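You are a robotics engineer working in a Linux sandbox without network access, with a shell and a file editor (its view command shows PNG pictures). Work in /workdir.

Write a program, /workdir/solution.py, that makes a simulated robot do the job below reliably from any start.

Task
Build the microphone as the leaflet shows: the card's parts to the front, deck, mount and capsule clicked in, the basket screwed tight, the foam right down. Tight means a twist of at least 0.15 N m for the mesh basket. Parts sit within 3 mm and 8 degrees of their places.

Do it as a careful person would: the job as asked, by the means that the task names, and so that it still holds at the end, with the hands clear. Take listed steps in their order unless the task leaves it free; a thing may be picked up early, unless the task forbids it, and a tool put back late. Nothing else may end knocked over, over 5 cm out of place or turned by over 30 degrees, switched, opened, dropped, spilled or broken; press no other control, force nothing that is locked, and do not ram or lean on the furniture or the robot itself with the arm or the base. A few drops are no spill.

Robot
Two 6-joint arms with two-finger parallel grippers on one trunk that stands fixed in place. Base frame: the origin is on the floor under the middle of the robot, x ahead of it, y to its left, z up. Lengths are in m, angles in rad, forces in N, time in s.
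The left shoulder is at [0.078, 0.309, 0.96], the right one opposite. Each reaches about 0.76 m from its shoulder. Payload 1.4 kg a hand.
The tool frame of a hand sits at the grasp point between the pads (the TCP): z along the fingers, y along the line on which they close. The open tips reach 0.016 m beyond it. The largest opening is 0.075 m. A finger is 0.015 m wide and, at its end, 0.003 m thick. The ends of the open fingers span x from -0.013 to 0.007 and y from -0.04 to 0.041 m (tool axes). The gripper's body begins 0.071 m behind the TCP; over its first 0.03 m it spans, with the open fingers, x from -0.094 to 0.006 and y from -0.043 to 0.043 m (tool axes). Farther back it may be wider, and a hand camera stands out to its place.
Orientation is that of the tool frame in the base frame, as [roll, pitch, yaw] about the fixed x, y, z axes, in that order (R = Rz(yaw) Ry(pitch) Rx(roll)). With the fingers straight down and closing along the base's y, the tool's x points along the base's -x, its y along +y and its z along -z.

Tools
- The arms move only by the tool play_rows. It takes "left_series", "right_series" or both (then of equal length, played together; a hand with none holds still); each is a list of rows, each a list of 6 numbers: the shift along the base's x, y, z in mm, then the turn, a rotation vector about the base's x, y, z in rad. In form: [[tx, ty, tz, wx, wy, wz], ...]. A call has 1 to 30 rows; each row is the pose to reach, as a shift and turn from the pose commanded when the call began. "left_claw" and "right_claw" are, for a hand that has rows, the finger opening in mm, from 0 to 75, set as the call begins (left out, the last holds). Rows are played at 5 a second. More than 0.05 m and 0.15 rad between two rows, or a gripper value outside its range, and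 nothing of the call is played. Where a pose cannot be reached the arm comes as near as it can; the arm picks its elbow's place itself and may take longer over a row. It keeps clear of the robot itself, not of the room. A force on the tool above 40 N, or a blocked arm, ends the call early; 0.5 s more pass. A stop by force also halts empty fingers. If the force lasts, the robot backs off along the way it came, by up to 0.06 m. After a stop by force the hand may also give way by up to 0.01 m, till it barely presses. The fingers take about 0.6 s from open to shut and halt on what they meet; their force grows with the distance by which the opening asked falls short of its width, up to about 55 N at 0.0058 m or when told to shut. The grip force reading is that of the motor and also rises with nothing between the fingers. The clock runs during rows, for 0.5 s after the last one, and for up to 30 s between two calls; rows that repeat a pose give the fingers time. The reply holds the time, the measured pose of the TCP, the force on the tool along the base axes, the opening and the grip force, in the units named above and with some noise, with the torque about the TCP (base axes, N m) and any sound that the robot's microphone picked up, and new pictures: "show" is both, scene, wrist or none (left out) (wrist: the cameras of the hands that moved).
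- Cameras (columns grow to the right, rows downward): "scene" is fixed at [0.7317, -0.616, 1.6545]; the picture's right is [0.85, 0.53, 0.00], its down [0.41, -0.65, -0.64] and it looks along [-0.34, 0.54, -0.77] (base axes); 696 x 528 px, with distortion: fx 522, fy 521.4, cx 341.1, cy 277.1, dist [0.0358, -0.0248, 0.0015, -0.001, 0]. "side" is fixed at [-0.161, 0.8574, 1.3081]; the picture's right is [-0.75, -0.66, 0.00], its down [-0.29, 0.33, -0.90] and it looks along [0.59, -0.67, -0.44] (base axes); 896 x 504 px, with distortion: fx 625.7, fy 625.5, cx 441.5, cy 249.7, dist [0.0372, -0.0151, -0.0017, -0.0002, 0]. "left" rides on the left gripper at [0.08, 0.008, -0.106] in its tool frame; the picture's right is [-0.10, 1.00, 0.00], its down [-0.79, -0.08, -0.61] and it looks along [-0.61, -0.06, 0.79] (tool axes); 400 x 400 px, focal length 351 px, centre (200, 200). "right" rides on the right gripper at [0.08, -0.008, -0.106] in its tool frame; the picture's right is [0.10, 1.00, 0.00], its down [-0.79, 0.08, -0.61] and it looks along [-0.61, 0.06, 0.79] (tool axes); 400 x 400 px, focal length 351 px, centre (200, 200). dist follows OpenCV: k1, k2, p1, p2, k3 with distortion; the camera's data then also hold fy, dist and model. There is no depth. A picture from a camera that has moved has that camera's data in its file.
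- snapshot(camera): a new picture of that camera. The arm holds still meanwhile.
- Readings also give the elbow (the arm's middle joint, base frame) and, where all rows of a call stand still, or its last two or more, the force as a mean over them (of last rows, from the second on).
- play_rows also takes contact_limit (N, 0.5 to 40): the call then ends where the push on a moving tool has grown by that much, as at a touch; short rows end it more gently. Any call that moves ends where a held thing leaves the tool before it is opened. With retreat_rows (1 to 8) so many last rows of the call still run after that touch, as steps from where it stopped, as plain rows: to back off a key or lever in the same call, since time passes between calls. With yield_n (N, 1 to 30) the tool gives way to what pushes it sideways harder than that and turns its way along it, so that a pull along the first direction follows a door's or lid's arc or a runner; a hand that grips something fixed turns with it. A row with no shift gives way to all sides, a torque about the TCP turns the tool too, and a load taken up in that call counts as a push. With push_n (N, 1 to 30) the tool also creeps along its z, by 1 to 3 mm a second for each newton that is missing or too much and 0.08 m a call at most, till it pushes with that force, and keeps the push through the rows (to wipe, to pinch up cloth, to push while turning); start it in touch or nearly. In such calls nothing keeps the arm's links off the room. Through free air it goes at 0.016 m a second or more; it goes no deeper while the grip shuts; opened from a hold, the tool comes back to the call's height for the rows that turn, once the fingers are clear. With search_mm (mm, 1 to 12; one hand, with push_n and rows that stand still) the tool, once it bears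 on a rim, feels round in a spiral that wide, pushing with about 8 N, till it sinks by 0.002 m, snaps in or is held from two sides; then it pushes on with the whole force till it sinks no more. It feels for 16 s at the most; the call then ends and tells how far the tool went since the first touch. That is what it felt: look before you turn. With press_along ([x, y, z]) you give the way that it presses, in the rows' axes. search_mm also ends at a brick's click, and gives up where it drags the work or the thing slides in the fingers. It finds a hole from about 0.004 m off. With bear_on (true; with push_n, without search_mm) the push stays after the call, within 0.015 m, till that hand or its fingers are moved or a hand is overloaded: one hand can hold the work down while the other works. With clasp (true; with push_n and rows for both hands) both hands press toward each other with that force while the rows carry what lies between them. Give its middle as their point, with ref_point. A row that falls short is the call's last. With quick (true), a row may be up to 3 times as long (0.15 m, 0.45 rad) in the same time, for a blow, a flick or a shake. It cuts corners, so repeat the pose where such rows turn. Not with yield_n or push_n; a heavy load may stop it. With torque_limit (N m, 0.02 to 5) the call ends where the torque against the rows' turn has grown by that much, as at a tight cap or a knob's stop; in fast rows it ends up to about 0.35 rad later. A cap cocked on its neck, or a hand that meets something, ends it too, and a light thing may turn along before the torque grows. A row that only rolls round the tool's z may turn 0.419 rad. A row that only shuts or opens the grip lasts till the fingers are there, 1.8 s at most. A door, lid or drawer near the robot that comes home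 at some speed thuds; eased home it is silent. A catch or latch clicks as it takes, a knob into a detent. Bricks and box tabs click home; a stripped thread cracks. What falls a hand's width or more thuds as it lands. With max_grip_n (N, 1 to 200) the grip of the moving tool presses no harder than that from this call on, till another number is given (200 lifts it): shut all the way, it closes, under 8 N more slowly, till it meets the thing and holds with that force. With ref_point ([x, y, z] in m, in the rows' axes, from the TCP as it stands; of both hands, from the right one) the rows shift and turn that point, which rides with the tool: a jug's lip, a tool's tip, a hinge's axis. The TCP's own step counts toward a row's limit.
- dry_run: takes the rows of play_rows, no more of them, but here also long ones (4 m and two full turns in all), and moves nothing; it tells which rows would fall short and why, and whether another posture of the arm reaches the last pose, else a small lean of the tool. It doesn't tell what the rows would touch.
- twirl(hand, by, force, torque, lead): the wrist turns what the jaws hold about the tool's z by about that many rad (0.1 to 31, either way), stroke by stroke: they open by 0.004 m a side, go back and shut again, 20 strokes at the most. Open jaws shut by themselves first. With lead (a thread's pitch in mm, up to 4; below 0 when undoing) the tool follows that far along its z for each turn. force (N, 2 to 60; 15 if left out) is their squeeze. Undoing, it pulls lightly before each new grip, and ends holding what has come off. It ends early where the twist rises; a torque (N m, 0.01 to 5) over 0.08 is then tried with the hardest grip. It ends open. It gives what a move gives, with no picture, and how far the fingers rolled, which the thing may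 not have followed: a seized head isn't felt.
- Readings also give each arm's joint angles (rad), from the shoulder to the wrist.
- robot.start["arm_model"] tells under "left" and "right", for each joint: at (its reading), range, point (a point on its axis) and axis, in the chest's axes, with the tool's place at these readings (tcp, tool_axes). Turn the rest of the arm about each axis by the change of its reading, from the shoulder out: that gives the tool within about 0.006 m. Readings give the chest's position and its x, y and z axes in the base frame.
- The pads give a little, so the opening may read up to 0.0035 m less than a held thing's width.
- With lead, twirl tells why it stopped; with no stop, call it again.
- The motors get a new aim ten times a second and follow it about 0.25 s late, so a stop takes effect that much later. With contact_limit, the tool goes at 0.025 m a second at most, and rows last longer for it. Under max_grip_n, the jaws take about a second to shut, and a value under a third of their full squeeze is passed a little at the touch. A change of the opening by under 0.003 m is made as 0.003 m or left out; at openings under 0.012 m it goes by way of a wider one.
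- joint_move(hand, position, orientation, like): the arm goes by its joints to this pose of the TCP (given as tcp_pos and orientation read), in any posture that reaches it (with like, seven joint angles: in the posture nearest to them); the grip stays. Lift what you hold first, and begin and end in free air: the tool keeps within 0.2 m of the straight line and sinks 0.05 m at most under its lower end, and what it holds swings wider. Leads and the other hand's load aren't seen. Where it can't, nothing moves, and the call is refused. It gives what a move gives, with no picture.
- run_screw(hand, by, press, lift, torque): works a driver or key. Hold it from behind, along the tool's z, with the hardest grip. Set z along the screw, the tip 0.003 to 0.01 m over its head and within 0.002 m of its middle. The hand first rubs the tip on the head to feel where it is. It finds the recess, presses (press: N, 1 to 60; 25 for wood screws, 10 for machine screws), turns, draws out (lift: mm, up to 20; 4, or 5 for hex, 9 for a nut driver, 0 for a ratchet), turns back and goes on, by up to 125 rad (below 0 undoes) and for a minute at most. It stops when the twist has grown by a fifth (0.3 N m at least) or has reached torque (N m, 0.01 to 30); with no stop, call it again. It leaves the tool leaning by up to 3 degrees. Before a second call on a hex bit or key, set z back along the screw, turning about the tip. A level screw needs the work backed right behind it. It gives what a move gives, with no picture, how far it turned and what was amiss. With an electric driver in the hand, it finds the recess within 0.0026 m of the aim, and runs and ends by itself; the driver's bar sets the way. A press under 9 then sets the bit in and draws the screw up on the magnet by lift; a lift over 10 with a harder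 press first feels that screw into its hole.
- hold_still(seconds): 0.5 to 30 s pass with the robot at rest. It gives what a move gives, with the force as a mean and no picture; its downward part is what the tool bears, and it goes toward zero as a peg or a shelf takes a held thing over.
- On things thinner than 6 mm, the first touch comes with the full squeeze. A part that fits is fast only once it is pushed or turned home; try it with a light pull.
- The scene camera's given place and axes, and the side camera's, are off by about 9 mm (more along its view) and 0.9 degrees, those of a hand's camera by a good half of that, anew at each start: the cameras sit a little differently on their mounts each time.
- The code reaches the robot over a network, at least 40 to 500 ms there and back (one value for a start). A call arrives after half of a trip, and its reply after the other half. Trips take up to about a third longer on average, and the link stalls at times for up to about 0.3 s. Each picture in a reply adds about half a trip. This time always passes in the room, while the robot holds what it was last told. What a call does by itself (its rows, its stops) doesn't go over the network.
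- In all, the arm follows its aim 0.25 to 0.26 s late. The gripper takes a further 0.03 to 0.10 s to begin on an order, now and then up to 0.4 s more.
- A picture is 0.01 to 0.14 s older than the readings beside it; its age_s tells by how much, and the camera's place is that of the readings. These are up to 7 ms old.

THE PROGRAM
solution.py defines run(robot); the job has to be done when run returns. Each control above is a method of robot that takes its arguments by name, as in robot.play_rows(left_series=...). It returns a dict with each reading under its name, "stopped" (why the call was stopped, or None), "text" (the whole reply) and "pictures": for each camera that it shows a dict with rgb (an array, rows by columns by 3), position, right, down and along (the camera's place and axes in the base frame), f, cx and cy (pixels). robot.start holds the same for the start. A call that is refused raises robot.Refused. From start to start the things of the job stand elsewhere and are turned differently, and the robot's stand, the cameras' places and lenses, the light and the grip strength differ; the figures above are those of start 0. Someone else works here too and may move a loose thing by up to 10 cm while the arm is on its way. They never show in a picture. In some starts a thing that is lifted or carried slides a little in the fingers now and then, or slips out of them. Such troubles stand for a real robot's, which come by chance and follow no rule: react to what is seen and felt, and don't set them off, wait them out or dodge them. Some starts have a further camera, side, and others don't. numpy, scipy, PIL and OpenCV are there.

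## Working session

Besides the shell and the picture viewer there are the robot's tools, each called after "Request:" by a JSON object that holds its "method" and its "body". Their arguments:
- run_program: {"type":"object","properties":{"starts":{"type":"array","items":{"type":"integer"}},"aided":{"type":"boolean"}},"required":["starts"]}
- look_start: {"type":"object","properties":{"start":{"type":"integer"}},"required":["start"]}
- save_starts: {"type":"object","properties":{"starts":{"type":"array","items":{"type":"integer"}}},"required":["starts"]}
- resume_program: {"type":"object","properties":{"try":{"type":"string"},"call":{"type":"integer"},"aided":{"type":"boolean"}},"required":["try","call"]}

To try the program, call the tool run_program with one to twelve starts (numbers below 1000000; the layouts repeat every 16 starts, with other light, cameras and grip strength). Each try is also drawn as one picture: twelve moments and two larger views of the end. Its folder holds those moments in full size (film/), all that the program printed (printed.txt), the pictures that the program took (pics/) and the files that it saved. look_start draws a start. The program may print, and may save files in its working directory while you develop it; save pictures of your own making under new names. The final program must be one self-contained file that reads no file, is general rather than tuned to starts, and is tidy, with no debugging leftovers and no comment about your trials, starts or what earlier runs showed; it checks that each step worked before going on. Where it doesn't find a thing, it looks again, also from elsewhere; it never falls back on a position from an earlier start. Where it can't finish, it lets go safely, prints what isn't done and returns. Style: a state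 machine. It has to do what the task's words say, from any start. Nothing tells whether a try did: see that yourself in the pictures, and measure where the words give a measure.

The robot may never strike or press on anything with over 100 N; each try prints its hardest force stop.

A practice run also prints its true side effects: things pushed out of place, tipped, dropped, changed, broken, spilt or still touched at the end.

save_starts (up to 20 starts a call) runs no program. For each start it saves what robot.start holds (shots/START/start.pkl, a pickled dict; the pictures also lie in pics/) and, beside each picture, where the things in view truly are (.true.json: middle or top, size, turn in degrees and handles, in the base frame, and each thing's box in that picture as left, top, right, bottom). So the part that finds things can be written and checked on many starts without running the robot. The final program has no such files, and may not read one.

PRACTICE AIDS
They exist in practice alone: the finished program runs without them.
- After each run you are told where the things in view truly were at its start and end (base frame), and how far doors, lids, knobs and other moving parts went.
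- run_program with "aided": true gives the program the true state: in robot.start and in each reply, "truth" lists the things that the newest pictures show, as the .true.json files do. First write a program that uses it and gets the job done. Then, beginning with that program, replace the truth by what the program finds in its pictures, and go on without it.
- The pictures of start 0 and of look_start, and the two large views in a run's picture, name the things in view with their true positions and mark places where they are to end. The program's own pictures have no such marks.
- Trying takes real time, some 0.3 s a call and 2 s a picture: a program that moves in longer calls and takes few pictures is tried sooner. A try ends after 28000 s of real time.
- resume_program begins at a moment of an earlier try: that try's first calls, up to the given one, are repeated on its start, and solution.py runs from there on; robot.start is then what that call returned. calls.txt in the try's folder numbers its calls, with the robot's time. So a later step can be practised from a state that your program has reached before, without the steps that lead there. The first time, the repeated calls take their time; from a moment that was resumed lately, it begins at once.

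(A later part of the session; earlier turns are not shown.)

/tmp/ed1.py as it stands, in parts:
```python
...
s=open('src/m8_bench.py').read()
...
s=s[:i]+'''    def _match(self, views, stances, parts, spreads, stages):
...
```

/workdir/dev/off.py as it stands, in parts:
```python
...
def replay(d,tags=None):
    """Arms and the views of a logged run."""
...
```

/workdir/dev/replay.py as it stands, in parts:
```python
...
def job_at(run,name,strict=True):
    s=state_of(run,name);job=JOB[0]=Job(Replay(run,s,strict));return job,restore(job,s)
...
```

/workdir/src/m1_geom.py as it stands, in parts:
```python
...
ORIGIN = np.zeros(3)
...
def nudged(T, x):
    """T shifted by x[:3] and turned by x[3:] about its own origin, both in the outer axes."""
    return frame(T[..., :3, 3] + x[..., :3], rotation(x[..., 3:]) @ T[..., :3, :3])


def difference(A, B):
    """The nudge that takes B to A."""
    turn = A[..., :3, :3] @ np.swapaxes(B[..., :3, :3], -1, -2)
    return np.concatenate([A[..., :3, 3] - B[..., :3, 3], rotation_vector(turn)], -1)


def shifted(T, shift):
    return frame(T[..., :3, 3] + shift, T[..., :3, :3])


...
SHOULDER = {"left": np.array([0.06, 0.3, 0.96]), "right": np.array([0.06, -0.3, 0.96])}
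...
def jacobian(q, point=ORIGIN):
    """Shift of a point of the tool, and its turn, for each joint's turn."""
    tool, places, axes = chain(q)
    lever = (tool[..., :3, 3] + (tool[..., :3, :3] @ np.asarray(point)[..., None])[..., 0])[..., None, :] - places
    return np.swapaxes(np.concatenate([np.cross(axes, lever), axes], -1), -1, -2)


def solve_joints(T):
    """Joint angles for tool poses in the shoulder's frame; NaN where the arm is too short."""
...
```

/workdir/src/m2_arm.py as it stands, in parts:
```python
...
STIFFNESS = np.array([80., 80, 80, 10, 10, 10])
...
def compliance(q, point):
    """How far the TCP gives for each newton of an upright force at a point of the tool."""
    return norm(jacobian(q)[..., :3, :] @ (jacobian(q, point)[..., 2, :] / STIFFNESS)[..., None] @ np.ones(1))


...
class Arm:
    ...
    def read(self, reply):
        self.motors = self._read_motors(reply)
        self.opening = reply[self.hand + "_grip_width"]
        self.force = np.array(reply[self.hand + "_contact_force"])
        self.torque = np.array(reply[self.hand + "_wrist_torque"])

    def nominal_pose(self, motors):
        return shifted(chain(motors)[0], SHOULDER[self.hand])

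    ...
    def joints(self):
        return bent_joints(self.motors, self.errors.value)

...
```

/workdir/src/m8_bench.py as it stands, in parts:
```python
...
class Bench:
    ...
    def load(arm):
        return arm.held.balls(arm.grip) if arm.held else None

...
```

Request:
{"method": "run_program", "body": {"starts": [65,71,66,67,68,74], "aided": true}}

```text
start 65: the program ran to its end; ended at 1582 s after 699 calls; force stops 0; side effects: none; picture: runs/049_start65/film.png
truly, at the start (base frame, m): microphone foot middle [0.489, 0.031, 0.833], turned -15.0 degrees; circuit card middle [0.495, 0.178, 0.774], turned 69.0 degrees; body tube middle [0.437, 0.233, 0.809], turned -11.0 degrees; foam hood middle [0.483, -0.203, 0.801], turned -51.0 degrees; capsule deck middle [0.591, 0.204, 0.78], turned -103.0 degrees; capsule mount middle [0.486, 0.225, 0.783], turned -92.0 degrees; microphone capsule middle [0.474, -0.125, 0.794], turned -92.0 degrees; mesh basket middle [0.573, -0.114, 0.792], turned 99.0 degrees; microphone leaflet middle [0.539, 0.558, 0.893], turned -88.0 degrees; disc writer verify button middle [0.68, -0.453, 0.802], slid to -0.0 (shut 0.0, open 0.002)
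truly, at the end (base frame, m): microphone foot middle [0.483, -0.014, 0.833], turned 85.0 degrees; body tube middle [0.483, -0.014, 0.857], turned -122.0 degrees; foam hood middle [0.484, -0.013, 0.955], turned 9.0 degrees; capsule deck middle [0.483, -0.014, 0.902], turned -96.0 degrees; capsule mount middle [0.483, -0.014, 0.916], turned -94.0 degrees; microphone capsule middle [0.483, -0.014, 0.944], turned -94.0 degrees; mesh basket middle [0.483, -0.014, 0.942], turned -171.0 degrees; microphone leaflet middle [0.539, 0.558, 0.893], turned -88.0 degrees
truly, parts that move: disc writer verify button slides from 0 (shut) to 2 (open) mm: -0 at the start, -0 to -0 on the way, -0 at the end; cassette deck rewind button slides from 0 (shut) to 2 (open) mm: -0 at the start, -0 to -0 on the way, -0 at the end; cassette deck play button slides from 0 (shut) to 2 (open) mm: -0 at the start, -0 to -0 on the way, -0 at the end; cassette deck power switch turns from 0 (shut) to 50 (open) degrees: 0 at the start, 0 to 0 on the way, 0 at the end; cassette deck forward button slides from 0 (shut) to 2 (open) mm: -0 at the start, -0 to -0 on the way, -0 at the end; cassette deck stop button slides from 0 (shut) to 2 (open) mm: -0 at the start, -0 to -0 on the way, -0 at the end; cassette deck dub button slides from 0 (shut) to 2 (open) mm: -0 at the start, -0 to -0 on the way, -0 at the end; cable tester test button slides from 0 (shut) to 2 (open) mm: -0 at the start, -0 to -0 on the way, -0 at the end
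The microphone is built.

start 71: the program ran to its end; ended at 2030 s after 690 calls; force stops 0; side effects: mic tube on the floor; picture: runs/049_start71/film.png
truly, at the start (base frame, m): microphone foot middle [0.542, -0.051, 0.833], turned -177.0 degrees; circuit card middle [0.458, 0.024, 0.774], turned -53.0 degrees; body tube middle [0.419, -0.11, 0.809], turned -13.0 degrees; foam hood middle [0.493, -0.271, 0.801], turned -159.0 degrees; capsule deck middle [0.543, 0.186, 0.78], turned -88.0 degrees; capsule mount middle [0.468, 0.168, 0.774], turned 162.0 degrees; microphone capsule middle [0.473, -0.167, 0.794], turned -88.0 degrees; mesh basket middle [0.561, -0.149, 0.792], turned 162.0 degrees; microphone leaflet middle [0.536, 0.479, 0.893], turned -87.0 degrees; microphone kit board middle [0.513, -0.035, 0.779], turned -88.0 degrees; cassette deck dub button middle [0.695, -0.125, 0.826], slid to -0.0 (shut 0.0, open 0.002); cassette deck stop button middle [0.695, -0.085, 0.826], slid to -0.0 (shut 0.0, open 0.002)
truly, at the end (base frame, m): microphone foot middle [0.508, -0.051, 0.833], turned 93.0 degrees; circuit card middle [0.514, -0.051, 0.856], turned 92.0 degrees; body tube middle [0.347, -0.096, 0.023], turned -61.0 degrees; foam hood middle [0.493, -0.271, 0.801], turned -159.0 degrees; capsule deck middle [0.543, 0.186, 0.78], turned -88.0 degrees; capsule mount middle [0.467, 0.168, 0.774], turned 162.0 degrees; microphone capsule middle [0.473, -0.167, 0.794], turned -88.0 degrees; mesh basket middle [0.56, -0.151, 0.792], turned -111.0 degrees; microphone leaflet middle [0.536, 0.479, 0.893], turned -87.0 degrees
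truly, parts that move: cassette deck dub button slides from 0 (shut) to 2 (open) mm: -0 at the start, -0 to -0 on the way, -0 at the end; cassette deck stop button slides from 0 (shut) to 2 (open) mm: -0 at the start, -0 to -0 on the way, -0 at the end; cassette deck rewind button slides from 0 (shut) to 2 (open) mm: -0 at the start, -0 to -0 on the way, -0 at the end; cassette deck power switch turns from 0 (shut) to 50 (open) degrees: 0 at the start, 0 to 0 on the way, 0 at the end; cassette deck play button slides from 0 (shut) to 2 (open) mm: -0 at the start, -0 to -0 on the way, -0 at the end; cassette deck forward button slides from 0 (shut) to 2 (open) mm: -0 at the start, -0 to -0 on the way, -0 at the end; cable tester test button slides from 0 (shut) to 2 (open) mm: -0 at the start, -0 to -0 on the way, -0 at the end; cassette deck input knob turns from 0 (shut) to 270 (open) degrees: 162 at the start, 162 to 162 on the way, 162 at the end
set_down: a move ended early (stopped in row 30 (right hand): the arm was blocked; the commanded pose is now the measured one)
set_down: a move ended early (stopped in row 30 (right hand): the arm was blocked; the commanded pose is now the measured one)
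take: the tube is not where it was expected
locate: the tube is nowhere to be seen
locate: the tube is nowhere to be seen
locate: the tube is nowhere to be seen
locate: the tube is nowhere to be seen
locate: the tube is nowhere to be seen
choose: no hand has a way to move the tube
locate: the tube is nowhere to be seen
locate: the tube is nowhere to be seen
locate: the tube is nowhere to be seen
locate: the tube is nowhere to be seen
locate: the tube is nowhere to be seen
locate: the tube is nowhere to be seen
Not done: tube, deck, mount, capsule, basket, foam

start 66: the program ran to its end; ended at 1467 s after 644 calls; force stops 0; side effects: none; picture: runs/049_start66/film.png
truly, at the start (base frame, m): microphone foot middle [0.479, 0.009, 0.833], turned 154.0 degrees; circuit card middle [0.399, 0.129, 0.802], turned -90.0 degrees; body tube middle [0.54, 0.362, 0.786], turned -1.0 degrees; foam hood middle [0.487, -0.21, 0.801], turned 17.0 degrees; capsule deck middle [0.49, 0.218, 0.78], turned -90.0 degrees; capsule mount middle [0.405, 0.218, 0.783], turned -90.0 degrees; microphone capsule middle [0.419, -0.163, 0.774], turned -123.0 degrees; mesh basket middle [0.493, -0.137, 0.804], turned -90.0 degrees; microphone kit board middle [0.449, -0.002, 0.779], turned -90.0 degrees; cassette deck power switch middle [0.659, 0.16, 0.835], turned to 0.0 degrees (shut 0.0, open 50.0); cable tester test button middle [0.642, 0.345, 0.807], slid to -0.0 (shut 0.0, open 0.002); cassette deck rewind button middle [0.645, 0.085, 0.826], slid to -0.0 (shut 0.0, open 0.002); disc writer verify button middle [0.63, -0.403, 0.802], slid to -0.0 (shut 0.0, open 0.002); microphone leaflet middle [0.465, 0.574, 0.893], turned -94.0 degrees; cassette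 deck play button middle [0.645, 0.045, 0.826], slid to -0.0 (shut 0.0, open 0.002); cassette deck forward button middle [0.645, 0.005, 0.826], slid to -0.0 (shut 0.0, open 0.002)
truly, at the end (base frame, m): microphone foot middle [0.411, 0.001, 0.833], turned -92.0 degrees; circuit card middle [0.405, 0.002, 0.856], turned -92.0 degrees; body tube middle [0.41, 0.002, 0.857], turned 151.0 degrees; foam hood middle [0.41, 0.001, 0.955], turned 10.0 degrees; capsule deck middle [0.41, 0.002, 0.902], turned -94.0 degrees; capsule mount middle [0.41, 0.002, 0.916], turned -92.0 degrees; microphone capsule middle [0.41, 0.002, 0.944], turned 81.0 degrees; mesh basket middle [0.41, 0.002, 0.942], turned -111.0 degrees; microphone leaflet middle [0.465, 0.574, 0.893], turned -94.0 degrees; disc writer verify button middle [0.63, -0.403, 0.802], slid to -0.0 (shut 0.0, open 0.002); cable tester test button middle [0.642, 0.345, 0.807], slid to -0.0 (shut 0.0, open 0.002); disc writer write button middle [0.63, -0.287, 0.802], slid to -0.0 (shut 0.0, open 0.002)
truly, parts that move: cassette deck power switch turns from 0 (shut) to 50 (open) degrees: 0 at the start, 0 to 0 on the way, 0 at the end; cable tester test button slides from 0 (shut) to 2 (open) mm: -0 at the start, -0 to -0 on the way, -0 at the end; cassette deck rewind button slides from 0 (shut) to 2 (open) mm: -0 at the start, -0 to -0 on the way, -0 at the end; disc writer verify button slides from 0 (shut) to 2 (open) mm: -0 at the start, -0 to -0 on the way, -0 at the end; cassette deck play button slides from 0 (shut) to 2 (open) mm: -0 at the start, -0 to -0 on the way, -0 at the end; cassette deck forward button slides from 0 (shut) to 2 (open) mm: -0 at the start, -0 to -0 on the way, -0 at the end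; disc writer write button slides from 0 (shut) to 2 (open) mm: -0 at the start, -0 to -0 on the way, -0 at the end; cassette deck stop button slides from 0 (shut) to 2 (open) mm: -0 at the start, -0 to -0 on the way, -0 at the end
take: the deck is not where it was expected
The microphone is built.

start 67: the program ran to its end; ended at 1933 s after 736 calls; force stops 0; side effects: none; picture: runs/049_start67/film.png
truly, at the start (base frame, m): microphone foot middle [0.376, -0.025, 0.833], turned 149.0 degrees; circuit card middle [0.348, 0.095, 0.802], turned -89.0 degrees; body tube middle [0.491, -0.006, 0.809], turned 98.0 degrees; foam hood middle [0.383, -0.31, 0.801], turned -147.0 degrees; capsule deck middle [0.437, 0.187, 0.78], turned -89.0 degrees; capsule mount middle [0.337, 0.198, 0.774], turned 3.0 degrees; microphone capsule middle [0.33, -0.177, 0.774], turned 137.0 degrees; mesh basket middle [0.451, -0.168, 0.804], turned -89.0 degrees; microphone kit board middle [0.402, -0.034, 0.779], turned -89.0 degrees; cassette deck rewind button middle [0.595, 0.085, 0.826], slid to -0.0 (shut 0.0, open 0.002); cassette deck play button middle [0.595, 0.045, 0.826], slid to -0.0 (shut 0.0, open 0.002); cassette deck power switch middle [0.609, 0.16, 0.835], turned to 0.0 degrees (shut 0.0, open 50.0); cassette deck dub button middle [0.595, -0.075, 0.826], slid to -0.0 (shut 0.0, open 0.002); cassette deck input knob middle [0.61, -0.145, 0.831], turned to 162.0 degrees (shut 0.0, open 270.0); cassette deck forward button middle [0.595, 0.005, 0.826], slid to -0.0 (shut 0.0, open 0.002); cassette deck stop button middle [0.595, -0.035, 0.826], slid to -0.0 (shut 0.0, open 0.002)
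truly, at the end (base frame, m): microphone foot middle [0.364, -0.009, 0.833], turned -91.0 degrees; circuit card middle [0.359, -0.008, 0.856], turned -91.0 degrees; body tube middle [0.364, -0.008, 0.857], turned 58.0 degrees; foam hood middle [0.365, -0.008, 0.955], turned -129.0 degrees; capsule deck middle [0.364, -0.008, 0.902], turned -95.0 degrees; capsule mount middle [0.364, -0.008, 0.916], turned 86.0 degrees; microphone capsule middle [0.364, -0.008, 0.944], turned 86.0 degrees; mesh basket middle [0.364, -0.008, 0.942], turned -60.0 degrees; microphone leaflet middle [0.429, 0.55, 0.893], turned -89.0 degrees; disc writer verify button middle [0.58, -0.403, 0.802], slid to -0.0 (shut 0.0, open 0.002); disc writer write button middle [0.58, -0.287, 0.802], slid to -0.0 (shut 0.0, open 0.002); cable tester test button middle [0.592, 0.345, 0.807], slid to -0.0 (shut 0.0, open 0.002); red test lead first plug middle [0.57, 0.516, 0.766], turned 180.0 degrees; drum sampler erase button middle [0.585, -0.575, 0.807], slid to -0.0 (shut 0.0, open 0.002); microphone kit board middle [0.402, -0.034, 0.779], turned -89.0 degrees
truly, parts that move: cassette deck rewind button slides from 0 (shut) to 2 (open) mm: -0 at the start, -0 to -0 on the way, -0 at the end; cassette deck play button slides from 0 (shut) to 2 (open) mm: -0 at the start, -0 to -0 on the way, -0 at the end; cassette deck power switch turns from 0 (shut) to 50 (open) degrees: 0 at the start, 0 to 0 on the way, 0 at the end; cassette deck dub button slides from 0 (shut) to 2 (open) mm: -0 at the start, -0 to -0 on the way, -0 at the end; cassette deck input knob turns from 0 (shut) to 270 (open) degrees: 162 at the start, 162 to 162 on the way, 162 at the end; cassette deck forward button slides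 from 0 (shut) to 2 (open) mm: -0 at the start, -0 to -0 on the way, -0 at the end; cassette deck stop button slides from 0 (shut) to 2 (open) mm: -0 at the start, -0 to -0 on the way, -0 at the end; disc writer verify button slides from 0 (shut) to 2 (open) mm: -0 at the start, -0 to -0 on the way, -0 at the end
take: a move ended early (stopped in row 8 (right hand): the held thing left the tool; the commanded pose is now the measured one)
take: the fingers do not get round the tube
The microphone is built.

start 68: the program ran to its end; ended at 1323 s after 552 calls; force stops 0; side effects: none; picture: runs/049_start68/film.png
truly, at the start (base frame, m): microphone foot middle [0.388, -0.217, 0.833], turned 170.0 degrees; circuit card middle [0.352, -0.055, 0.802], turned -90.0 degrees; body tube middle [0.391, 0.142, 0.8], turned 70.0 degrees; foam hood middle [0.326, -0.394, 0.801], turned -76.0 degrees; capsule deck middle [0.444, 0.035, 0.78], turned -90.0 degrees; capsule mount middle [0.359, 0.035, 0.783], turned -90.0 degrees; microphone capsule middle [0.362, -0.349, 0.774], turned -178.0 degrees; mesh basket middle [0.446, -0.321, 0.804], turned -90.0 degrees; microphone kit board middle [0.402, -0.185, 0.779], turned -90.0 degrees; cassette deck dub button middle [0.595, -0.225, 0.826], slid to -0.0 (shut 0.0, open 0.002); cassette deck input knob middle [0.61, -0.295, 0.831], turned to 162.0 degrees (shut 0.0, open 270.0); cassette deck stop button middle [0.595, -0.185, 0.826], slid to -0.0 (shut 0.0, open 0.002); cassette deck forward button middle [0.595, -0.145, 0.826], slid to -0.0 (shut 0.0, open 0.002); disc writer write button middle [0.58, -0.437, 0.802], slid to -0.0 (shut 0.0, open 0.002); cassette deck play button middle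 [0.595, -0.105, 0.826], slid to -0.0 (shut 0.0, open 0.002); cassette deck rewind button middle [0.595, -0.065, 0.826], slid to -0.0 (shut 0.0, open 0.002)
truly, at the end (base frame, m): microphone foot middle [0.365, -0.157, 0.833], turned -92.0 degrees; circuit card middle [0.359, -0.157, 0.856], turned -92.0 degrees; body tube middle [0.364, -0.157, 0.857], turned 64.0 degrees; foam hood middle [0.365, -0.157, 0.955], turned 44.0 degrees; capsule deck middle [0.365, -0.157, 0.902], turned -93.0 degrees; capsule mount middle [0.365, -0.157, 0.916], turned -95.0 degrees; microphone capsule middle [0.365, -0.157, 0.944], turned 85.0 degrees; mesh basket middle [0.365, -0.157, 0.942], turned -29.0 degrees; microphone leaflet middle [0.409, 0.441, 0.893], turned -89.0 degrees; microphone kit board middle [0.402, -0.185, 0.779], turned -91.0 degrees; disc writer write button middle [0.58, -0.437, 0.802], slid to -0.0 (shut 0.0, open 0.002); red test lead first plug middle [0.57, 0.366, 0.766], turned 180.0 degrees; cassette deck input knob middle [0.61, -0.295, 0.831], turned to 162.0 degrees (shut 0.0, open 270.0); cassette deck dub button middle [0.595, -0.225, 0.826], slid to -0.0 (shut 0.0, open 0.002); disc writer verify button middle [0.58, -0.553, 0.802], slid to -0.0 (shut 0.0, open 0.002); adapter drawer middle [0.482, 0.362, 0.638], slid to 0.0 (shut 0.0, open 0.336)
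truly, parts that move: cassette deck dub button slides from 0 (shut) to 2 (open) mm: -0 at the start, -0 to -0 on the way, -0 at the end; cassette deck input knob turns from 0 (shut) to 270 (open) degrees: 162 at the start, 162 to 162 on the way, 162 at the end; cassette deck stop button slides from 0 (shut) to 2 (open) mm: -0 at the start, -0 to -0 on the way, -0 at the end; cassette deck forward button slides from 0 (shut) to 2 (open) mm: -0 at the start, -0 to -0 on the way, -0 at the end; disc writer write button slides from 0 (shut) to 2 (open) mm: -0 at the start, -0 to -0 on the way, -0 at the end; cassette deck play button slides from 0 (shut) to 2 (open) mm: -0 at the start, -0 to -0 on the way, -0 at the end; cassette deck rewind button slides from 0 (shut) to 2 (open) mm: -0 at the start, -0 to -0 on the way, -0 at the end; cassette deck power switch turns from 0 (shut) to 50 (open) degrees: 0 at the start, 0 to 0 on the way, 0 at the end
The microphone is built.

start 74: the program ran to its end; ended at 1450 s after 580 calls; force stops 0; side effects: none; picture: runs/049_start74/film.png
truly, at the start (base frame, m): microphone foot middle [0.446, -0.091, 0.833], turned -170.0 degrees; circuit card middle [0.453, 0.025, 0.774], turned -80.0 degrees; body tube middle [0.442, 0.279, 0.8], turned -91.0 degrees; foam hood middle [0.557, -0.342, 0.801], turned -109.0 degrees; capsule deck middle [0.554, 0.157, 0.78], turned -91.0 degrees; capsule mount middle [0.45, 0.157, 0.774], turned -160.0 degrees; microphone capsule middle [0.464, -0.192, 0.794], turned -91.0 degrees; mesh basket middle [0.554, -0.198, 0.804], turned -91.0 degrees; microphone kit board middle [0.511, -0.063, 0.779], turned -91.0 degrees; cassette deck power switch middle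 [0.709, 0.11, 0.835], turned to 0.0 degrees (shut 0.0, open 50.0); cassette deck rewind button middle [0.695, 0.035, 0.826], slid to -0.0 (shut 0.0, open 0.002); cassette deck play button middle [0.695, -0.005, 0.826], slid to -0.0 (shut 0.0, open 0.002)
truly, at the end (base frame, m): microphone foot middle [0.445, -0.09, 0.833], turned 88.0 degrees; circuit card middle [0.451, -0.09, 0.856], turned 88.0 degrees; body tube middle [0.445, -0.09, 0.857], turned -100.0 degrees; foam hood middle [0.446, -0.09, 0.955], turned -90.0 degrees; capsule deck middle [0.445, -0.09, 0.902], turned -93.0 degrees; capsule mount middle [0.445, -0.09, 0.916], turned 89.0 degrees; microphone capsule middle [0.445, -0.09, 0.944], turned -92.0 degrees; mesh basket middle [0.445, -0.09, 0.942], turned -62.0 degrees; microphone leaflet middle [0.537, 0.546, 0.893], turned -87.0 degrees
truly, parts that move: cassette deck power switch turns from 0 (shut) to 50 (open) degrees: 0 at the start, 0 to 0 on the way, 0 at the end; cassette deck rewind button slides from 0 (shut) to 2 (open) mm: -0 at the start, -0 to -0 on the way, -0 at the end; cassette deck play button slides from 0 (shut) to 2 (open) mm: -0 at the start, -0 to -0 on the way, -0 at the end; cassette deck forward button slides from 0 (shut) to 2 (open) mm: -0 at the start, -0 to -0 on the way, -0 at the end; cassette deck stop button slides from 0 (shut) to 2 (open) mm: -0 at the start, -0 to -0 on the way, -0 at the end; cassette deck dub button slides from 0 (shut) to 2 (open) mm: -0 at the start, -0 to -0 on the way, -0 at the end; cassette deck input knob turns from 0 (shut) to 270 (open) degrees: 162 at the start, 162 to 162 on the way, 162 at the end; disc writer write button slides from 0 (shut) to 2 (open) mm: -0 at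 the start, -0 to -0 on the way, -0 at the end
The microphone is built.
```

```bash
cd /workdir; python3 dev/sum.py 049 | cut -c1-420 | grep -v "^  [0-9]* [a-z]*: [rl][0-9]*w[0-9]* =xy" ; sed -n '/CHOOSE foot/,/CHOOSE card/p' runs/049_start71/trace.txt | cut -c1-200
```

```text
049_start65 698 
  33 foot: l30w37>mat [53 MOVED mesh basket [-8. -1. 0.]] 
  61 card: l110w32>mat l90w32* =xy[ 6. -1.] z54 yaw0 tilt0 
  183 deck: l20w46 p24 <238 snap> p28 =xy[0. 0.] z122 yaw179 tilt0 
  247 mount: l30w16 p18 <273 snap> p21 =xy[0. 0.] z132 yaw-179 tilt0 
  282 capsule: r30w32 rim(312) <328 snap> p18 =xy[0. 0.] z153 yaw-179 tilt0 
  335 basket: r90w45* [346 MOVED mesh basket [ 5. 1. -1.]] =xy[0. 0.] z141 yaw103 tilt0 s s s s s s s s s s s s s <582 pop> <585 snap> s s s s TIGHT(19.4: 26 28 28 27 36 deck-1) =xy[0. 0.] z138 yaw104 tilt0 
  662 foam: r40w58 [676 STOP stopped in row 1 (right hand): the held thing left the tool; the comma] =xy[1. 1.] z154 yaw-76 tilt0
049_start66 643 
  31 foot: r20w37>mat l10w37>mat 
  127 tube: l60w46* =xy[0. 1.] z48 yaw-117 tilt180 
  181 deck: l10w46 [183 MOVED capsule deck [-49. -39. 0.]] [185 TROUBLE the deck is not where it was expected] find(deck agr0.90 err[-11.6   1.5  -0.3]) l10w46 p24 <235 snap> p28 =xy[0. 0.] z122 yaw-2 tilt0 
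  242 mount: l20w16 rim(276) p18 p21 <284 snap> p24 =xy[0. 0.] z132 yaw0 tilt0 
  292 capsule: r90w32* =xy[0. 0.] z155 yaw173 tilt0 push_home p18 <351 snap> p21 =xy[0. 0.] z153 yaw173 tilt0 
  610 foam: r30w58 [622 STOP stopped in row 1 (right hand): the held thing left the tool; the comma] =xy[-1. 0.] z154 yaw102 tilt0
049_start67 734 
  31 foot: l30w37>mat 
  82 tube: r20w46 [98 STOP stopped in row 8 (right hand): the held thing left the tool; the comma] [99 TROUBLE a move ended early (stopped in row 8 (right hand): the held thing left] find(tube agr0.88 err[-4.8 -6.  -0.7]) r20w46 [126 TROUBLE the fingers do not get round the tube] find(tube agr0.08 err[-129.7   -5.8  117.4]) find(tube agr0.97 err[-4.8 -6.1 -0.8]) r20w46 =xy[-1. 0.] z48 yaw149 tilt0 
  222 deck: l20w46 <264 snap> p24 =xy[0. 0.] z122 yaw0 tilt0 
  271 mount: l80w16* rim(310) =xy[0. 0.] z133 yaw178 tilt0 push_home p18 p21 p24 <339 snap> p28 =xy[0. 0.] z132 yaw-180 tilt0 
  345 capsule: r118w32>mat l70w32* =xy[0. 0.] z155 yaw-179 tilt0 push_home p18 <427 snap> p21 =xy[0. 0.] z153 yaw-179 tilt0 
  687 foam: r20w58 [696 STOP stopped in row 1 (right hand): the held thing left the tool; the comma] =xy[1. 1.] z154 yaw-38 tilt0
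049_start68 551 
  32 foot: r10w37>mat 
  54 card: l40w2* =xy[-6. 0.] z54 yaw0 tilt0 
  157 deck: r20w46 <186 snap> p24 =xy[0. 0.] z122 yaw0 tilt0 
  193 mount: r20w16 p18 p21 <227 snap> p24 =xy[0. 0.] z132 yaw-2 tilt0 
  234 capsule: r70w32* =xy[0. 0.] z155 yaw178 tilt0 push_home <276 snap> p18 =xy[0. 0.] z153 yaw178 tilt0 
  508 foam: r30w58 [519 STOP stopped in row 1 (right hand): the held thing left the tool; the comma] =xy[0. 0.] z154 yaw136 tilt0
049_start71 688 
  33 foot: r50w37>mat [51 MOVED mesh basket [-1. -2. 0.]] [53 STOP stopped in row 30 (right hand): the arm was blocked; the commanded pos] [54 TROUBLE a move ended early (stopped in row 30 (right hand): the arm was blocke] r50w37>mat r40w37>mat [86 STOP stopped in row 30 (right hand): the arm was blocked; the commanded pos] [87 MOVED body tube [-7. -1. 0.]] [87 TROUBLE a move ended early (stopped in row 30 (right han
  98 card: l80w32* rim(155) =xy[6. 0.] z54 yaw-1 tilt0 
  165 tube: r30w46 [169 TROUBLE the tube is not where it was expected] find(tube agr0.05 err[152.7  52.2 913.5]) find(tube agr0.40 err[144.9 513.5 772.9]) find(tube agr0.43 err[150.8 502.  771. ]) [214 TROUBLE the tube is nowhere to be seen] find(tube agr0.11 err[151.8  52.4 893.4]) find(tube agr0.24 err[149.8 498.6 772.2]) find(tube agr0.41 err[151.9 506.6 770.5]) [259 TROUBLE the tube is nowhere to be seen] find(tu
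049_start74 579 
  30 foot: r20w37>mat 
  58 card: r70w32>mat r70w32* =xy[7. 0.] z54 yaw0 tilt0 
  148 deck: l30w46 <183 snap> p24 =xy[0. 0.] z122 yaw179 tilt0 
  191 mount: l70w16>mat l70w16* rim(241) =xy[0. 0.] z133 yaw-1 tilt0 push_home p18 p21 <271 snap> p24 =xy[0. 0.] z132 yaw1 tilt0 
  277 capsule: r20w32 rim(299) <305 snap> p18 =xy[0. 0.] z153 yaw179 tilt0 
  537 foam: r30w58 [549 STOP stopped in row 1 (right hand): the held thing left the tool; the comma] =xy[1. 0.] z154 yaw-178 tilt0
33 CHOOSE foot t91
33   move right cost-2.3 w37 lean50 through=False goal=(array([483.1, -43.2, 769. ]), array([ 0.,  0., 10.]))
33 TAKE foot t91
37   ex  foot 97/96/216 d[-0.1 -0.   0.1 -0.   0.   0.8] 
51 MOVED mesh basket [-1. -2.  0.]
51   taken w36.9/36.8 dev[ 0.  -0.6  0. ]
52 SET_DOWN foot t156
53 STOP stopped in row 30 (right hand): the arm was blocked; the commanded pose is now the measured one
54 TROUBLE a move ended early (stopped in row 30 (right hand): the arm was blocked; the commanded pose is now the measured one)
54 RECOVER foot t165
57 LOCATE foot t175
57 CHOOSE foot t175
57   move right cost3.7 w37 lean50 through=False goal=(array([533.3, -26.1, 769. ]), array([ 0.,  0., 10.]))
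57 TAKE foot t175
57 SET_DOWN foot t175
67   ex  foot 100/91/299 d[-0.9  0.5 -0.   0.   0.   0.5] 
67 CHOOSE foot t198
67   move right cost-2.8 w37 lean40 through=False goal=(array([483.1, -43.2, 769. ]), array([ 0.,  0., 10.]))
67 TAKE foot t198
70   ex  foot 95/85/402 d[-0.  -0.4  0.   0.  -0.  -0.8] 
84   taken w36.9/36.8 dev[ 0.  -0.2  0.6]
85 SET_DOWN foot t229
86 STOP stopped in row 30 (right hand): the arm was blocked; the commanded pose is now the measured one
87 MOVED body tube [-7. -1.  0.]
87 TROUBLE a move ended early (stopped in row 30 (right hand): the arm was blocked; the commanded pose is now the measured one)
87 RECOVER foot t237
88 HEARD thud, thud
88 MOVED body tube [ -32.  -49. -779.]
88 LOCATE foot t238
88 CHOOSE foot t238
88   move right cost0.7 w37 lean40 through=False goal=(array([503.1, -43.2, 769. ]), array([ 0.,  0., 10.]))
88 TAKE foot t238
88 SET_DOWN foot t238
89 MOVED body tube [-33.  64.  -7.]
98   ex  foot 98/93/322 d[ 0.3  1.1  0.  -0.   0.   0.2] 
98 CHOOSE foot t258
98 NEXT_PART foot t258
98 CHOOSE card t258
```

```bash
cd /workdir && python3 - <<'EOF'
import pickle,numpy as np
np.set_printoptions(precision=3,suppress=True,linewidth=200)
d=pickle.load(open('runs/049_start71/log.pkl','rb'))
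for i in (50,51,52,53,54,55,56,57,84,85,86,87):
    e=d['log'][i];r=e['reply'];a=e['args'];s=a.get('right_series')
    print(i+1,e['name'],s and len(s),s and np.array(s[-1]),'tcp',np.array(r['right_tcp_pos']),'F',r['right_contact_force'],'T',r['right_wrist_torque'],'q',np.array(r['right_joint angles']),r['clock'])
    for t in r.get('truth') or []:
        if t['name'] in('microphone foot',): print('      foot',np.array(t['centre']),t['yaw'],t['tilt'])
print(d['log'][52]['reply']['text'][:900])
print(np.array(d['log'][52]['args']['right_series'])[::3])
EOF
```

```text
51 play_rows 1 [0. 0. 0. 0. 0. 0.] tcp [ 0.544 -0.053  0.884] F [0.7, 0.7, -0.6] T [0.04, 0.16, 0.01] q [ 0.29   0.977  0.     0.888  1.007  0.71  -1.262] 152.6
      foot [ 0.542 -0.051  0.833] -177.0 0
52 play_rows 14 [  7.507  22.036 122.266   0.181  -0.157   0.05 ] tcp [ 0.547 -0.051  0.94 ] F [1.7, 0.1, -10.9] T [-0.06, -0.07, -0.02] q [ 0.288  0.972  0.     0.679  1.187  0.705 -1.262] 155.9
      foot [ 0.547 -0.05   0.886] -177.0 1
53 play_rows 30 [23.088 13.676 89.818  0.463  0.455 -1.535] tcp [ 0.532 -0.046  0.932] F [-0.3, -0.4, -10.2] T [-0.02, -0.36, -0.06] q [0.52  0.609 0.    1.314 0.571 1.778 0.466] 164.2
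      foot [ 0.523 -0.042  0.881] 89.0 15
54 joint_move None None tcp [ 0.513 -0.057  0.898] F [-1.3, -0.3, -9.3] T [0.02, -0.44, 0.01] q [0.52  0.644 0.    1.347 0.623 1.777 0.463] 165.1
      foot [ 0.5   -0.056  0.848] 89.0 19
55 play_rows None None tcp [ 0.512 -0.058  0.897] F [-1.0, -0.7, -7.1] T [-0.04, -0.35, -0.01] q [0.52  0.646 0.    1.347 0.627 1.777 0.463] 166.4
      foot [ 0.499 -0.056  0.847] 89.0 19
56 play_rows 30 [  6.266  -9.512 147.275   0.015  -0.076  -0.01 ] tcp [ 0.519 -0.06   1.022] F [-11.9, -6.2, -19.4] T [0.1, -0.44, -0.01] q [0.513 0.714 0.    0.737 1.152 1.778 0.445] 173.2
      foot [ 0.506 -0.055  0.971] 90.0 18
57 play_rows 6 [-6.407  5.016 17.638  0.03  -0.028 -0.001] tcp [ 0.517 -0.058  1.032] F [0.3, 0.2, -12.6] T [-0.01, -0.33, 0.06] q [0.517 0.716 0.    0.693 1.185 1.78  0.447] 174.9
      foot [ 0.505 -0.056  0.98 ] 90.0 18
58 play_rows 25 [  25.177   35.884 -108.267   -0.044   -0.511    1.562] tcp [ 0.545 -0.036  0.914] F [3.3, 0.2, -11.5] T [-0.03, -0.04, 0.01] q [ 0.325  0.906  0.     0.915  0.93   0.745 -1.103] 181.9
      foot [ 0.543 -0.036  0.859] 179.0 0
85 play_rows 13 [ 12.52   20.122 120.582   0.161  -0.172   0.039] tcp [ 0.548 -0.036  0.943] F [-5.8, -2.3, -13.8] T [-0.06, -0.15, -0.04] q [ 0.367  1.011  0.     0.543  1.23   0.908 -1.121] 228.6
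      foot [ 0.547 -0.034  0.886] 179.0 2
86 play_rows 30 [  5.361 -20.717 114.05    0.406  -0.046  -1.308] tcp [ 0.515 -0.059  0.95 ] F [-0.2, 0.9, -11.2] T [0.09, -0.11, 0.04] q [0.548 0.539 0.    1.351 0.611 1.785 0.105] 236.1
      foot [ 0.515 -0.064  0.894] 107.0 7
87 joint_move None None tcp [ 0.496 -0.066  0.916] F [-0.2, -0.2, -10.2] T [0.14, -0.24, 0.01] q [0.546 0.574 0.    1.384 0.658 1.761 0.106] 236.9
      foot [ 0.492 -0.073  0.862] 109.0 11
88 play_rows None None tcp [ 0.492 -0.068  0.91 ] F [-1.8, -1.1, -11.0] T [0.15, -0.21, 0.03] q [0.548 0.585 0.    1.384 0.677 1.759 0.11 ] 238.3
      foot [ 0.487 -0.076  0.856] 109.0 13
clock: 164.2
left_tcp_pos: [0.2405, 0.3803, 1.0005]
left_orientation: [3.137, 0.103, -3.142]
left_contact_force: [-0.6, -0.5, -0.1]
left_mean force: [-0.24, -0.2, -0.05]
left_wrist_torque: [0.01, 0.02, -0.01]
left_grip_width: 0.075
left_gripper_force: 0.0
left_joint angles: [-0.367, -0.215, 0.0, 1.922, 1.337, 1.538, -0.365]
left_elbow: [0.0262, 0.287, 1.2178]
right_tcp_pos: [0.532, -0.0463, 0.9324]
right_orientation: [2.983, 0.66, 3.074]
right_contact_force: [-0.3, -0.4, -10.2]
right_mean force: [13.81, 7.05, -9.76]
right_wrist_torque: [-0.02, -0.36, -0.06]
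right_grip_width: 0.0369
right_gripper_force: 56.0
right_joint angles: [0.52, 0.609, 0.0, 1.314, 0.571, 1.778, 0.466]
right_elbow: [0.208, -0.2151, 1.177]
right joints allow a turn about the tool's z of: [1.571, -2.618]
chest position: [0.0002, 0.0001, 0.9599]
chest axes: [[1.0, 0.0, -0.0002], [0.0, 1.0, 0.0], [0.0002, 0.0, 1.0]]
stop
[[  1.178   4.794  26.937  -0.013  -0.058  -0.028]
 [  6.828   6.777  35.396  -0.052  -0.047  -0.126]
 [ 14.665  10.046  50.8    -0.077  -0.035  -0.273]
 [ 23.381  15.124  75.32   -0.06   -0.021  -0.464]
 [ 30.802  22.234 110.279   0.026   0.002  -0.685]
 [ 33.602  27.51  137.155   0.15    0.067  -0.897]
 [ 31.829  25.022 123.036   0.203   0.185  -1.077]
 [ 29.099  21.795 109.57    0.281   0.295  -1.257]
 [ 25.677  17.411  97.238   0.383   0.395  -1.429]
 [ 23.088  13.676  89.818   0.463   0.455  -1.535]]
```

```bash
cd /workdir && cat dev/replay.py | head -40; sed -n '/^JOINT_LOW/,/^def solve_joints/p' src/m1_geom.py | head -60; python3 - <<'EOF'
import pickle,numpy as np
d=pickle.load(open('/workdir/runs/049_start71/log.pkl','rb'))
print(d['log'][52]['reply']['text'][880:1500])
EOF
```

```text
"""usage: replay.py RUN [STATEFILE]: feeds a logged run's replies to the current code (as long as its calls are the same)."""
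import glob,pickle,sys,os
for _f in sorted(glob.glob('/workdir/src/m*.py')): exec(compile(open(_f).read(),_f,'exec'))
os.makedirs('/tmp/rp',exist_ok=True);os.chdir('/tmp/rp')
exec(compile(open('/workdir/dev/trace.py').read(),'trace','exec'))
class Diverged(BaseException): pass
class Replay:
    class Refused(Exception): pass
    def __init__(s,run,state=None,strict=True):
        s.d=pickle.load(open(f'/workdir/runs/{run}/log.pkl','rb'));s.n=0 if state is None else state['calls']-s.d['base'];s.strict=strict
        s.start=s.d['log'][s.n-1]['reply'] if s.n else s.d['start']
    def __getattr__(s,name):
        def f(**k):
            if s.n>=len(s.d['log']): raise Diverged('end')
            l=s.d['log'][s.n];s.n+=1
            if l['name']!=name or set(k)!=set(l['args']) or s.strict and any(np.shape(k[x])!=np.shape(l['args'][x]) for x in k): raise Diverged(s.n+s.d['base'])
            return l['reply']
        return f
def state_of(run,name): return pickle.load(open(glob.glob(f'/workdir/runs/{run}/c{name}*.state')[0],'rb'))
def job_at(run,name,strict=True):
    s=state_of(run,name);job=JOB[0]=Job(Replay(run,s,strict));return job,restore(job,s)
def play(job,state):
    try: job.run(state)
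    except Diverged as e: print('diverged',e)
if __name__=='__main__' and len(sys.argv)>1 and sys.argv[0].endswith('replay.py'):
    if len(sys.argv)>2: play(*job_at(sys.argv[1],sys.argv[2]))
    else: JOB[0]=Job(Replay(sys.argv[1]));play(JOB[0],State.SURVEY)
    print(open('/tmp/rp/trace.txt').read())
JOINT_LOW = np.array([-2.3, -1.4, 0.42, -1.47, -1.35, -1.99])
JOINT_HIGH = np.array([2.3, 1.95, 2.92, 1.47, 1.35, 1.99])


def chain(q):
    """Tool pose, joint places and joint axes in the shoulder's frame."""
    q = np.asarray(q, float)
    R1 = about(Z, q[..., 0])
    pitch = np.cumsum(q[..., 1:4], -1) - np.array([0, 0.5, 1]) * np.pi
    R2, R3, R4 = np.moveaxis(R1[..., None, :, :] @ about(Y, pitch), -3, 0)
    p2 = R1[..., 0] * SHOULDER_REACH
    p3 = p2 + R2[..., 2] * UPPER_ARM
    p4 = p3 + R3 @ FOREARM
    p5 = p4 - R4[..., 2] * WRIST_LINK
    R = R4 @ about(X, -q[..., 4]) @ about(Z, -q[..., 5]) @ FINGERS_DOWN
    places = np.stack([0 * p2, p2, p3, p4, p5, p5], -2)
    axes = np.stack([R1[..., 2], R1[..., 1], R1[..., 1], R1[..., 1], -R4[..., 0], R[..., 2]], -2)
    return frame(p5 + R @ WRIST_TO_TCP, R), places, axes


def jacobian(q, point=ORIGIN):
    """Shift of a point of the tool, and its turn, for each joint's turn."""
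    tool, places, axes = chain(q)
    lever = (tool[..., :3, 3] + (tool[..., :3, :3] @ np.asarray(point)[..., None])[..., 0])[..., None, :] - places
    return np.swapaxes(np.concatenate([np.cross(axes, lever), axes], -1), -1, -2)


def solve_joints(T):
002, 0.0, 1.0]]
stops so far: 1
stopped in row 30 (right hand): the arm was blocked; the commanded pose is now the measured one
```

```bash
cd /workdir && cat > /tmp/a.py <<'EOF'
exec(open('/workdir/dev/replay.py').read().split("if __name__")[0])
np.set_printoptions(precision=3,suppress=True,linewidth=200)
job,st=job_at('049_start71','0052_set_down',False)
arm=job.rig.arms['right']
print('start cmd',arm.command,'mot',arm.motors, 'off',difference(arm.nominal_pose(arm.command),arm.nominal_pose(arm.motors)))
d=job.robot.d
s=np.array(d['log'][52]['args']['right_series'])/[1e3,1e3,1e3,1,1,1]
P=nudged(arm.nominal_pose(arm.command),s)
Q=solve_joints(shifted(P,-SHOULDER['right']))
print(Q[::3]);
arm.read(d['log'][52]['reply']);print('meas',arm.motors,'cmd',Q[-1],difference(P[-1],arm.nominal_pose(arm.motors)))
print('expected',(jacobian(arm.joints()).T@np.r_[Z*13.3,0,0,0])/STIFFNESS, compliance(arm.joints(),ORIGIN)*13.3)
print('meas J^T F',(Q[-1]-arm.motors)*STIFFNESS)
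print('lag',arm.lag)
EOF
OMP_NUM_THREADS=1 python3 /tmp/a.py
```

```text
start cmd [ 0.289  0.894  0.659  1.121 -0.998 -1.261] mot [ 0.289  0.973  0.68   1.187 -0.866 -1.262] off [ 0.004  0.02   0.065  0.166 -0.123  0.05 ]
[[ 0.307  0.846  0.646  1.092 -0.95  -1.215]
 [ 0.327  0.815  0.662  1.026 -0.857 -1.084]
 [ 0.355  0.773  0.683  0.936 -0.732 -0.908]
 [ 0.387  0.721  0.709  0.826 -0.583 -0.695]
 [ 0.425  0.663  0.739  0.699 -0.416 -0.452]
 [ 0.458  0.606  0.796  0.581 -0.255 -0.21 ]
 [ 0.477  0.56   0.92   0.507 -0.126 -0.014]
 [ 0.496  0.513  1.047  0.429  0.006  0.186]
 [ 0.515  0.468  1.172  0.352  0.136  0.384]
 [ 0.528  0.438  1.253  0.301  0.221  0.512]]
meas [0.521 0.609 1.314 0.571 0.207 0.465] cmd [0.528 0.438 1.253 0.301 0.221 0.512] [ 0.043  0.028  0.163  0.28  -0.429 -0.033]
expected [ 0.    -0.085 -0.06  -0.144  0.016  0.007] 0.09429585940367004
meas J^T F [  0.553 -13.699  -4.857  -2.699   0.144   0.469]
lag [[0.014 0.035 0.011 0.021 0.017 0.015]
 [0.013 0.034 0.02  0.021 0.02  0.019]]
```

```bash
cd /workdir && sed -n '/^82 CHOOSE tube/,/CHOOSE deck/p' runs/049_start67/trace.txt | cut -c1-170 | head -48; cat dev/calls.py; cat dev/pics.py
```

```text
82 CHOOSE tube t260
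82   move right cost1.9 w46 lean20 through=True goal=None
82 TAKE tube t260
85   ex  tube 95/95/216 d[ 0.1 -0.3 -0.1  0.1  0.1 -0.4] 
97   taken w45.4/45.8 dev[ 0.2 -0.1 -1. ]
98 STOP stopped in row 8 (right hand): the held thing left the tool; the commanded pose is now the measured one
99 TROUBLE a move ended early (stopped in row 8 (right hand): the held thing left the tool; the commanded pose is now the measured one)
99 RECOVER tube t296
102 LOCATE tube t305
115   find tube agr0.88 odds0.93 n20784 at[485.2 -13.  808.3] up[ 0.  0. 10.] err[-4.8 -6.  -0.7]
115 CHOOSE tube t352
115   move right cost1.9 w46 lean20 through=True goal=None
115 TAKE tube t352
118   ex  tube 94/96/228 d[ 0.2 -0.4 -0.1 -0.   0.1 -1.3] 
126 TROUBLE the fingers do not get round the tube
126 RECOVER tube t375
129 LOCATE tube t383
142   find tube agr0.08 odds-0.36 n31301 at[360.3 -12.8 926.4] up[ 0.1 -0.  10. ] err[-129.7   -5.8  117.4]
160   find tube agr0.97 odds1.65 n16594 at[485.2 -13.1 808.2] up[-0.  0. 10.] err[-4.8 -6.1 -0.8]
160 CHOOSE tube t487
160   move right cost2.0 w46 lean20 through=True goal=None
160 TAKE tube t487
163   ex  tube 85/92/235 d[-0.   0.4 -0.3 -0.1  0.   0.8] 
175   taken w45.4/45.8 dev[ 0.  -0.   0.8]
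176 INSERT tube t525
179   ex  tube 74/89/414 86/85/781 61/60/211 d[-1.4 -0.3 -0.8  0.1 -0.4 -0.5] off[ 1.6 -0.5 84.3][-0.6 -1.   0. ] TRUE xy[-1. -1.] z132 yaw150 tilt1
189   ex  tube 79/89/418 85/86/731 55/60/199 d[-0.2  0.1  0.4 -0.2  0.1 -0.3] off[-1.5  0.8 85.2][0.3 0.7 0. ] TRUE xy[0. 1.] z133 yaw150 tilt1
198   ex  tube 76/87/401 84/84/750 58/57/207 d[ 0.1 -0.1 -0.3 -0.1 -0.1 -0.4] off[-0.2  0.8 84.3][0.3 0.6 0. ] TRUE xy[0. 0.] z132 yaw150 tilt0
199     sink 74 h73.9
204     lower 12 h12.9
214   ex  tube 71/87/392 84/89/782 0/0/0 d[-0.   0.1  0.2 -0.2  0.1 -0.3] off[-1.2  0.7 10.9][0.3 0.6 0. ] TRUE xy[0. 1.] z59 yaw149 tilt1
215     sink 0 h0.1
215     lower 0 h0.1
218 CHECK tube t616
222   ex T tube 97/92/172 91/87/451 0/0/0 d[-0.6  0.1 -1.4  0.4  0.7  0.1] off[ 0.1 -0.3 -1.3][-1.1  0.2 -0. ] TRUE xy[-1.  0.] z48 yaw149 tilt0
222 NEXT_PART tube t629
222 CHOOSE deck t629
"""usage: calls.py RUN a b: what the moving arm did in these calls"""
import pickle,sys,numpy as np
np.set_printoptions(precision=1,suppress=True,linewidth=190)
d=pickle.load(open(f'/workdir/runs/{sys.argv[1]}/log.pkl','rb'))
for i in range(int(sys.argv[2]),int(sys.argv[3])+1):
    l=d['log'][i-1-d['base']];a=l['args'];r=l['reply'];h='left' if 'left_series' in a or a.get('hand')=='left' else 'right';s=np.array(a.get(h+'_series',[[0]*6]))
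    print(i,h[0],len(s),s[-1]*[1,1,1,57.3,57.3,57.3],a.get(h+'_claw',''),a.get('show',''),np.array(r[h+'_tcp_pos'])*1e3,'F',np.array(r[h+'_contact_force']),f"w{r[h+'_grip_width']*1e3:.1f}",r['stopped'] or '',r.get('heard') or '')
"""usage: pics.py RUN a b [cols scale]: montage of the wrist pictures of these calls -> /tmp/m.png"""
import pickle,sys,numpy as np,cv2
d=pickle.load(open(f'/workdir/runs/{sys.argv[1]}/log.pkl','rb'));ims=[]
for i in range(int(sys.argv[2]),int(sys.argv[3])+1):
    for h,p in (d['log'][i-1-d['base']]['reply'].get('pictures') or {}).items():
        im=cv2.rotate((255*(p['rgb'][:330,:,::-1]/255.)**.7).astype(np.uint8),cv2.ROTATE_180);cv2.putText(im,f'{i}{h[0]}',(4,14),0,.5,(0,255,255),1);ims.append(im)
c=int(sys.argv[4]) if len(sys.argv)>4 else min(3,len(ims));s=float(sys.argv[5]) if len(sys.argv)>5 else 1
ims+=[ims[0]*0]*(-len(ims)%c);cv2.imwrite('/tmp/m.png',cv2.resize(np.vstack([np.hstack(ims[k:k+c]) for k in range(0,len(ims),c)]),None,fx=s,fy=s,interpolation=cv2.INTER_AREA if s<1 else cv2.INTER_CUBIC))
```

```bash
cd /workdir && python3 dev/calls.py 049_start67 86 101; python3 dev/calls.py 049_start67 119 127; python3 dev/pics.py 049_start67 129 142 4 0.7
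```

```text
86 r 1 [0. 0. 0. 0. 0. 0.] 63.8  [475.8   2.8 902.5] F [-2.9 -1.7 -0.8] w64.0  
87 r 8 [  3.2   5.  -33.5  -0.2   0.4  -0.1]   [479.9   7.4 872.2] F [-3.3 -2.4 -0.4] w64.0  
88 r 4 [ 0.4  0.1 -1.9  0.2 -0.   0. ]   [479.6   8.2 866.4] F [0.  0.2 1. ] w64.0  
89 r 8 [  2.1   1.7 -14.8  -0.2   0.   -0. ]   [482.4   9.7 848.9] F [4.3 1.9 0.1] w64.0  
90 r 4 [ 0.4  0.1 -1.1  0.   0.2 -0.6]   [482.    9.8 848.8] F [-0.3 -0.6 -0.7] w64.0  
91 r 4 [-0.2 -0.3  0.2  0.   0.  -0.1]   [482.1   9.8 848.8] F [-0.3  0.3 -0.1] w64.0  
92 r 4 [-0.1  0.2 -0.  -0.  -0.   0.6]   [481.8  10.3 848.8] F [ 1.4  2.2 -0.1] w64.0  
93 r 4 [ 0.   0.2 -0.1 -0.2 -0.2  0.2]   [481.8  10.2 848.8] F [-0.1 -0.5 -0.3] w64.0  
94 r 4 [-0.1 -0.   0.   0.   0.  -0. ]   [482.   10.  848.8] F [-0.8 -1.7 -1.4] w64.0  
95 r 4 [ 0.1 -0.1 -0.   0.1  0.  -0.2]   [481.8  10.1 848.8] F [-2.6 -2.3 -0.9] w64.0  
96 r 4 [-0.1  0.   0.   0.   0.  -0. ]   [482.2  10.  849.2] F [ 0.2 -0.5  0.1] w64.0  
97 r 1 [0. 0. 0. 0. 0. 0.] 0.0  [482.1  10.  849.1] F [ 0.1  0.  -0.3] w45.4  
98 r 11 [-0.1 -0.9 38.9 -0.1  0.1 -0. ]   [481.6   8.8 884.8] F [-0.7  0.2 -0.6] w29.6 stopped in row 8 (right hand): the held thing left the tool; the commanded pose is now the measured one 
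99 r 1 [0. 0. 0. 0. 0. 0.]   [481.7   8.7 884.6] F [0.9 0.7 0.5] w2.2  
100 l 4 [-1.3 -0.5  1.   0.1 -0.4 -0. ]   [238.2 376.7 999. ] F [2.3 0.6 0.3] w74.7  
101 r 4 [ 0.1  0.  -0.2  0.   0.   0. ]   [481.7   8.8 884.6] F [ 0.2 -0.1 -0.5] w0.0  
119 r 1 [0. 0. 0. 0. 0. 0.] 63.8  [478.2  -1.3 892.8] F [ 2.1  2.1 -1.5] w63.8  
120 r 7 [  1.6   4.9 -31.4   0.2   0.1  -1.4]   [483.7   4.3 876.4] F [2.4 2.  1.8] w63.8  
121 r 4 [ 0.1 -0.1 -1.9 -0.1  0.4 -0.3]   [482.3   3.6 868.9] F [-6.1 -4.  -0.8] w63.8  
122 r 4 [-0.1 -0.1  0.1 -0.  -0.2  0.3]   [481.7   2.4 863.6] F [ 2.5  0.9 -0.7] w63.8  
123 r 4 [-0.1  0.1 -0.   0.1  0.1  0.5]   [481.8   2.2 863.7] F [-3.9 -3.1 -1.4] w63.8  
124 r 4 [ 0.7  0.4 -0.9  0.3  0.3 -0.9]   [488.    6.8 872.5] F [-0.8 -0.6  0.3] w63.8  
125 r 1 [0. 0. 0. 0. 0. 0.] 63.8  [488.    6.7 872.4] F [0.4 0.9 1. ] w63.8  
126 r 10 [ 1.5 -3.9 45.8  0.6 -1.1  0.2]   [484.2  -0.1 905. ] F [-1.5 -0.8 -1.4] w63.8  
127 l 4 [-0.1 -1.2  2.  -0.1 -0.6 -0.3]   [ 239.5  375.9 1000.1] F [2.2 0.2 0.7] w74.7  
```

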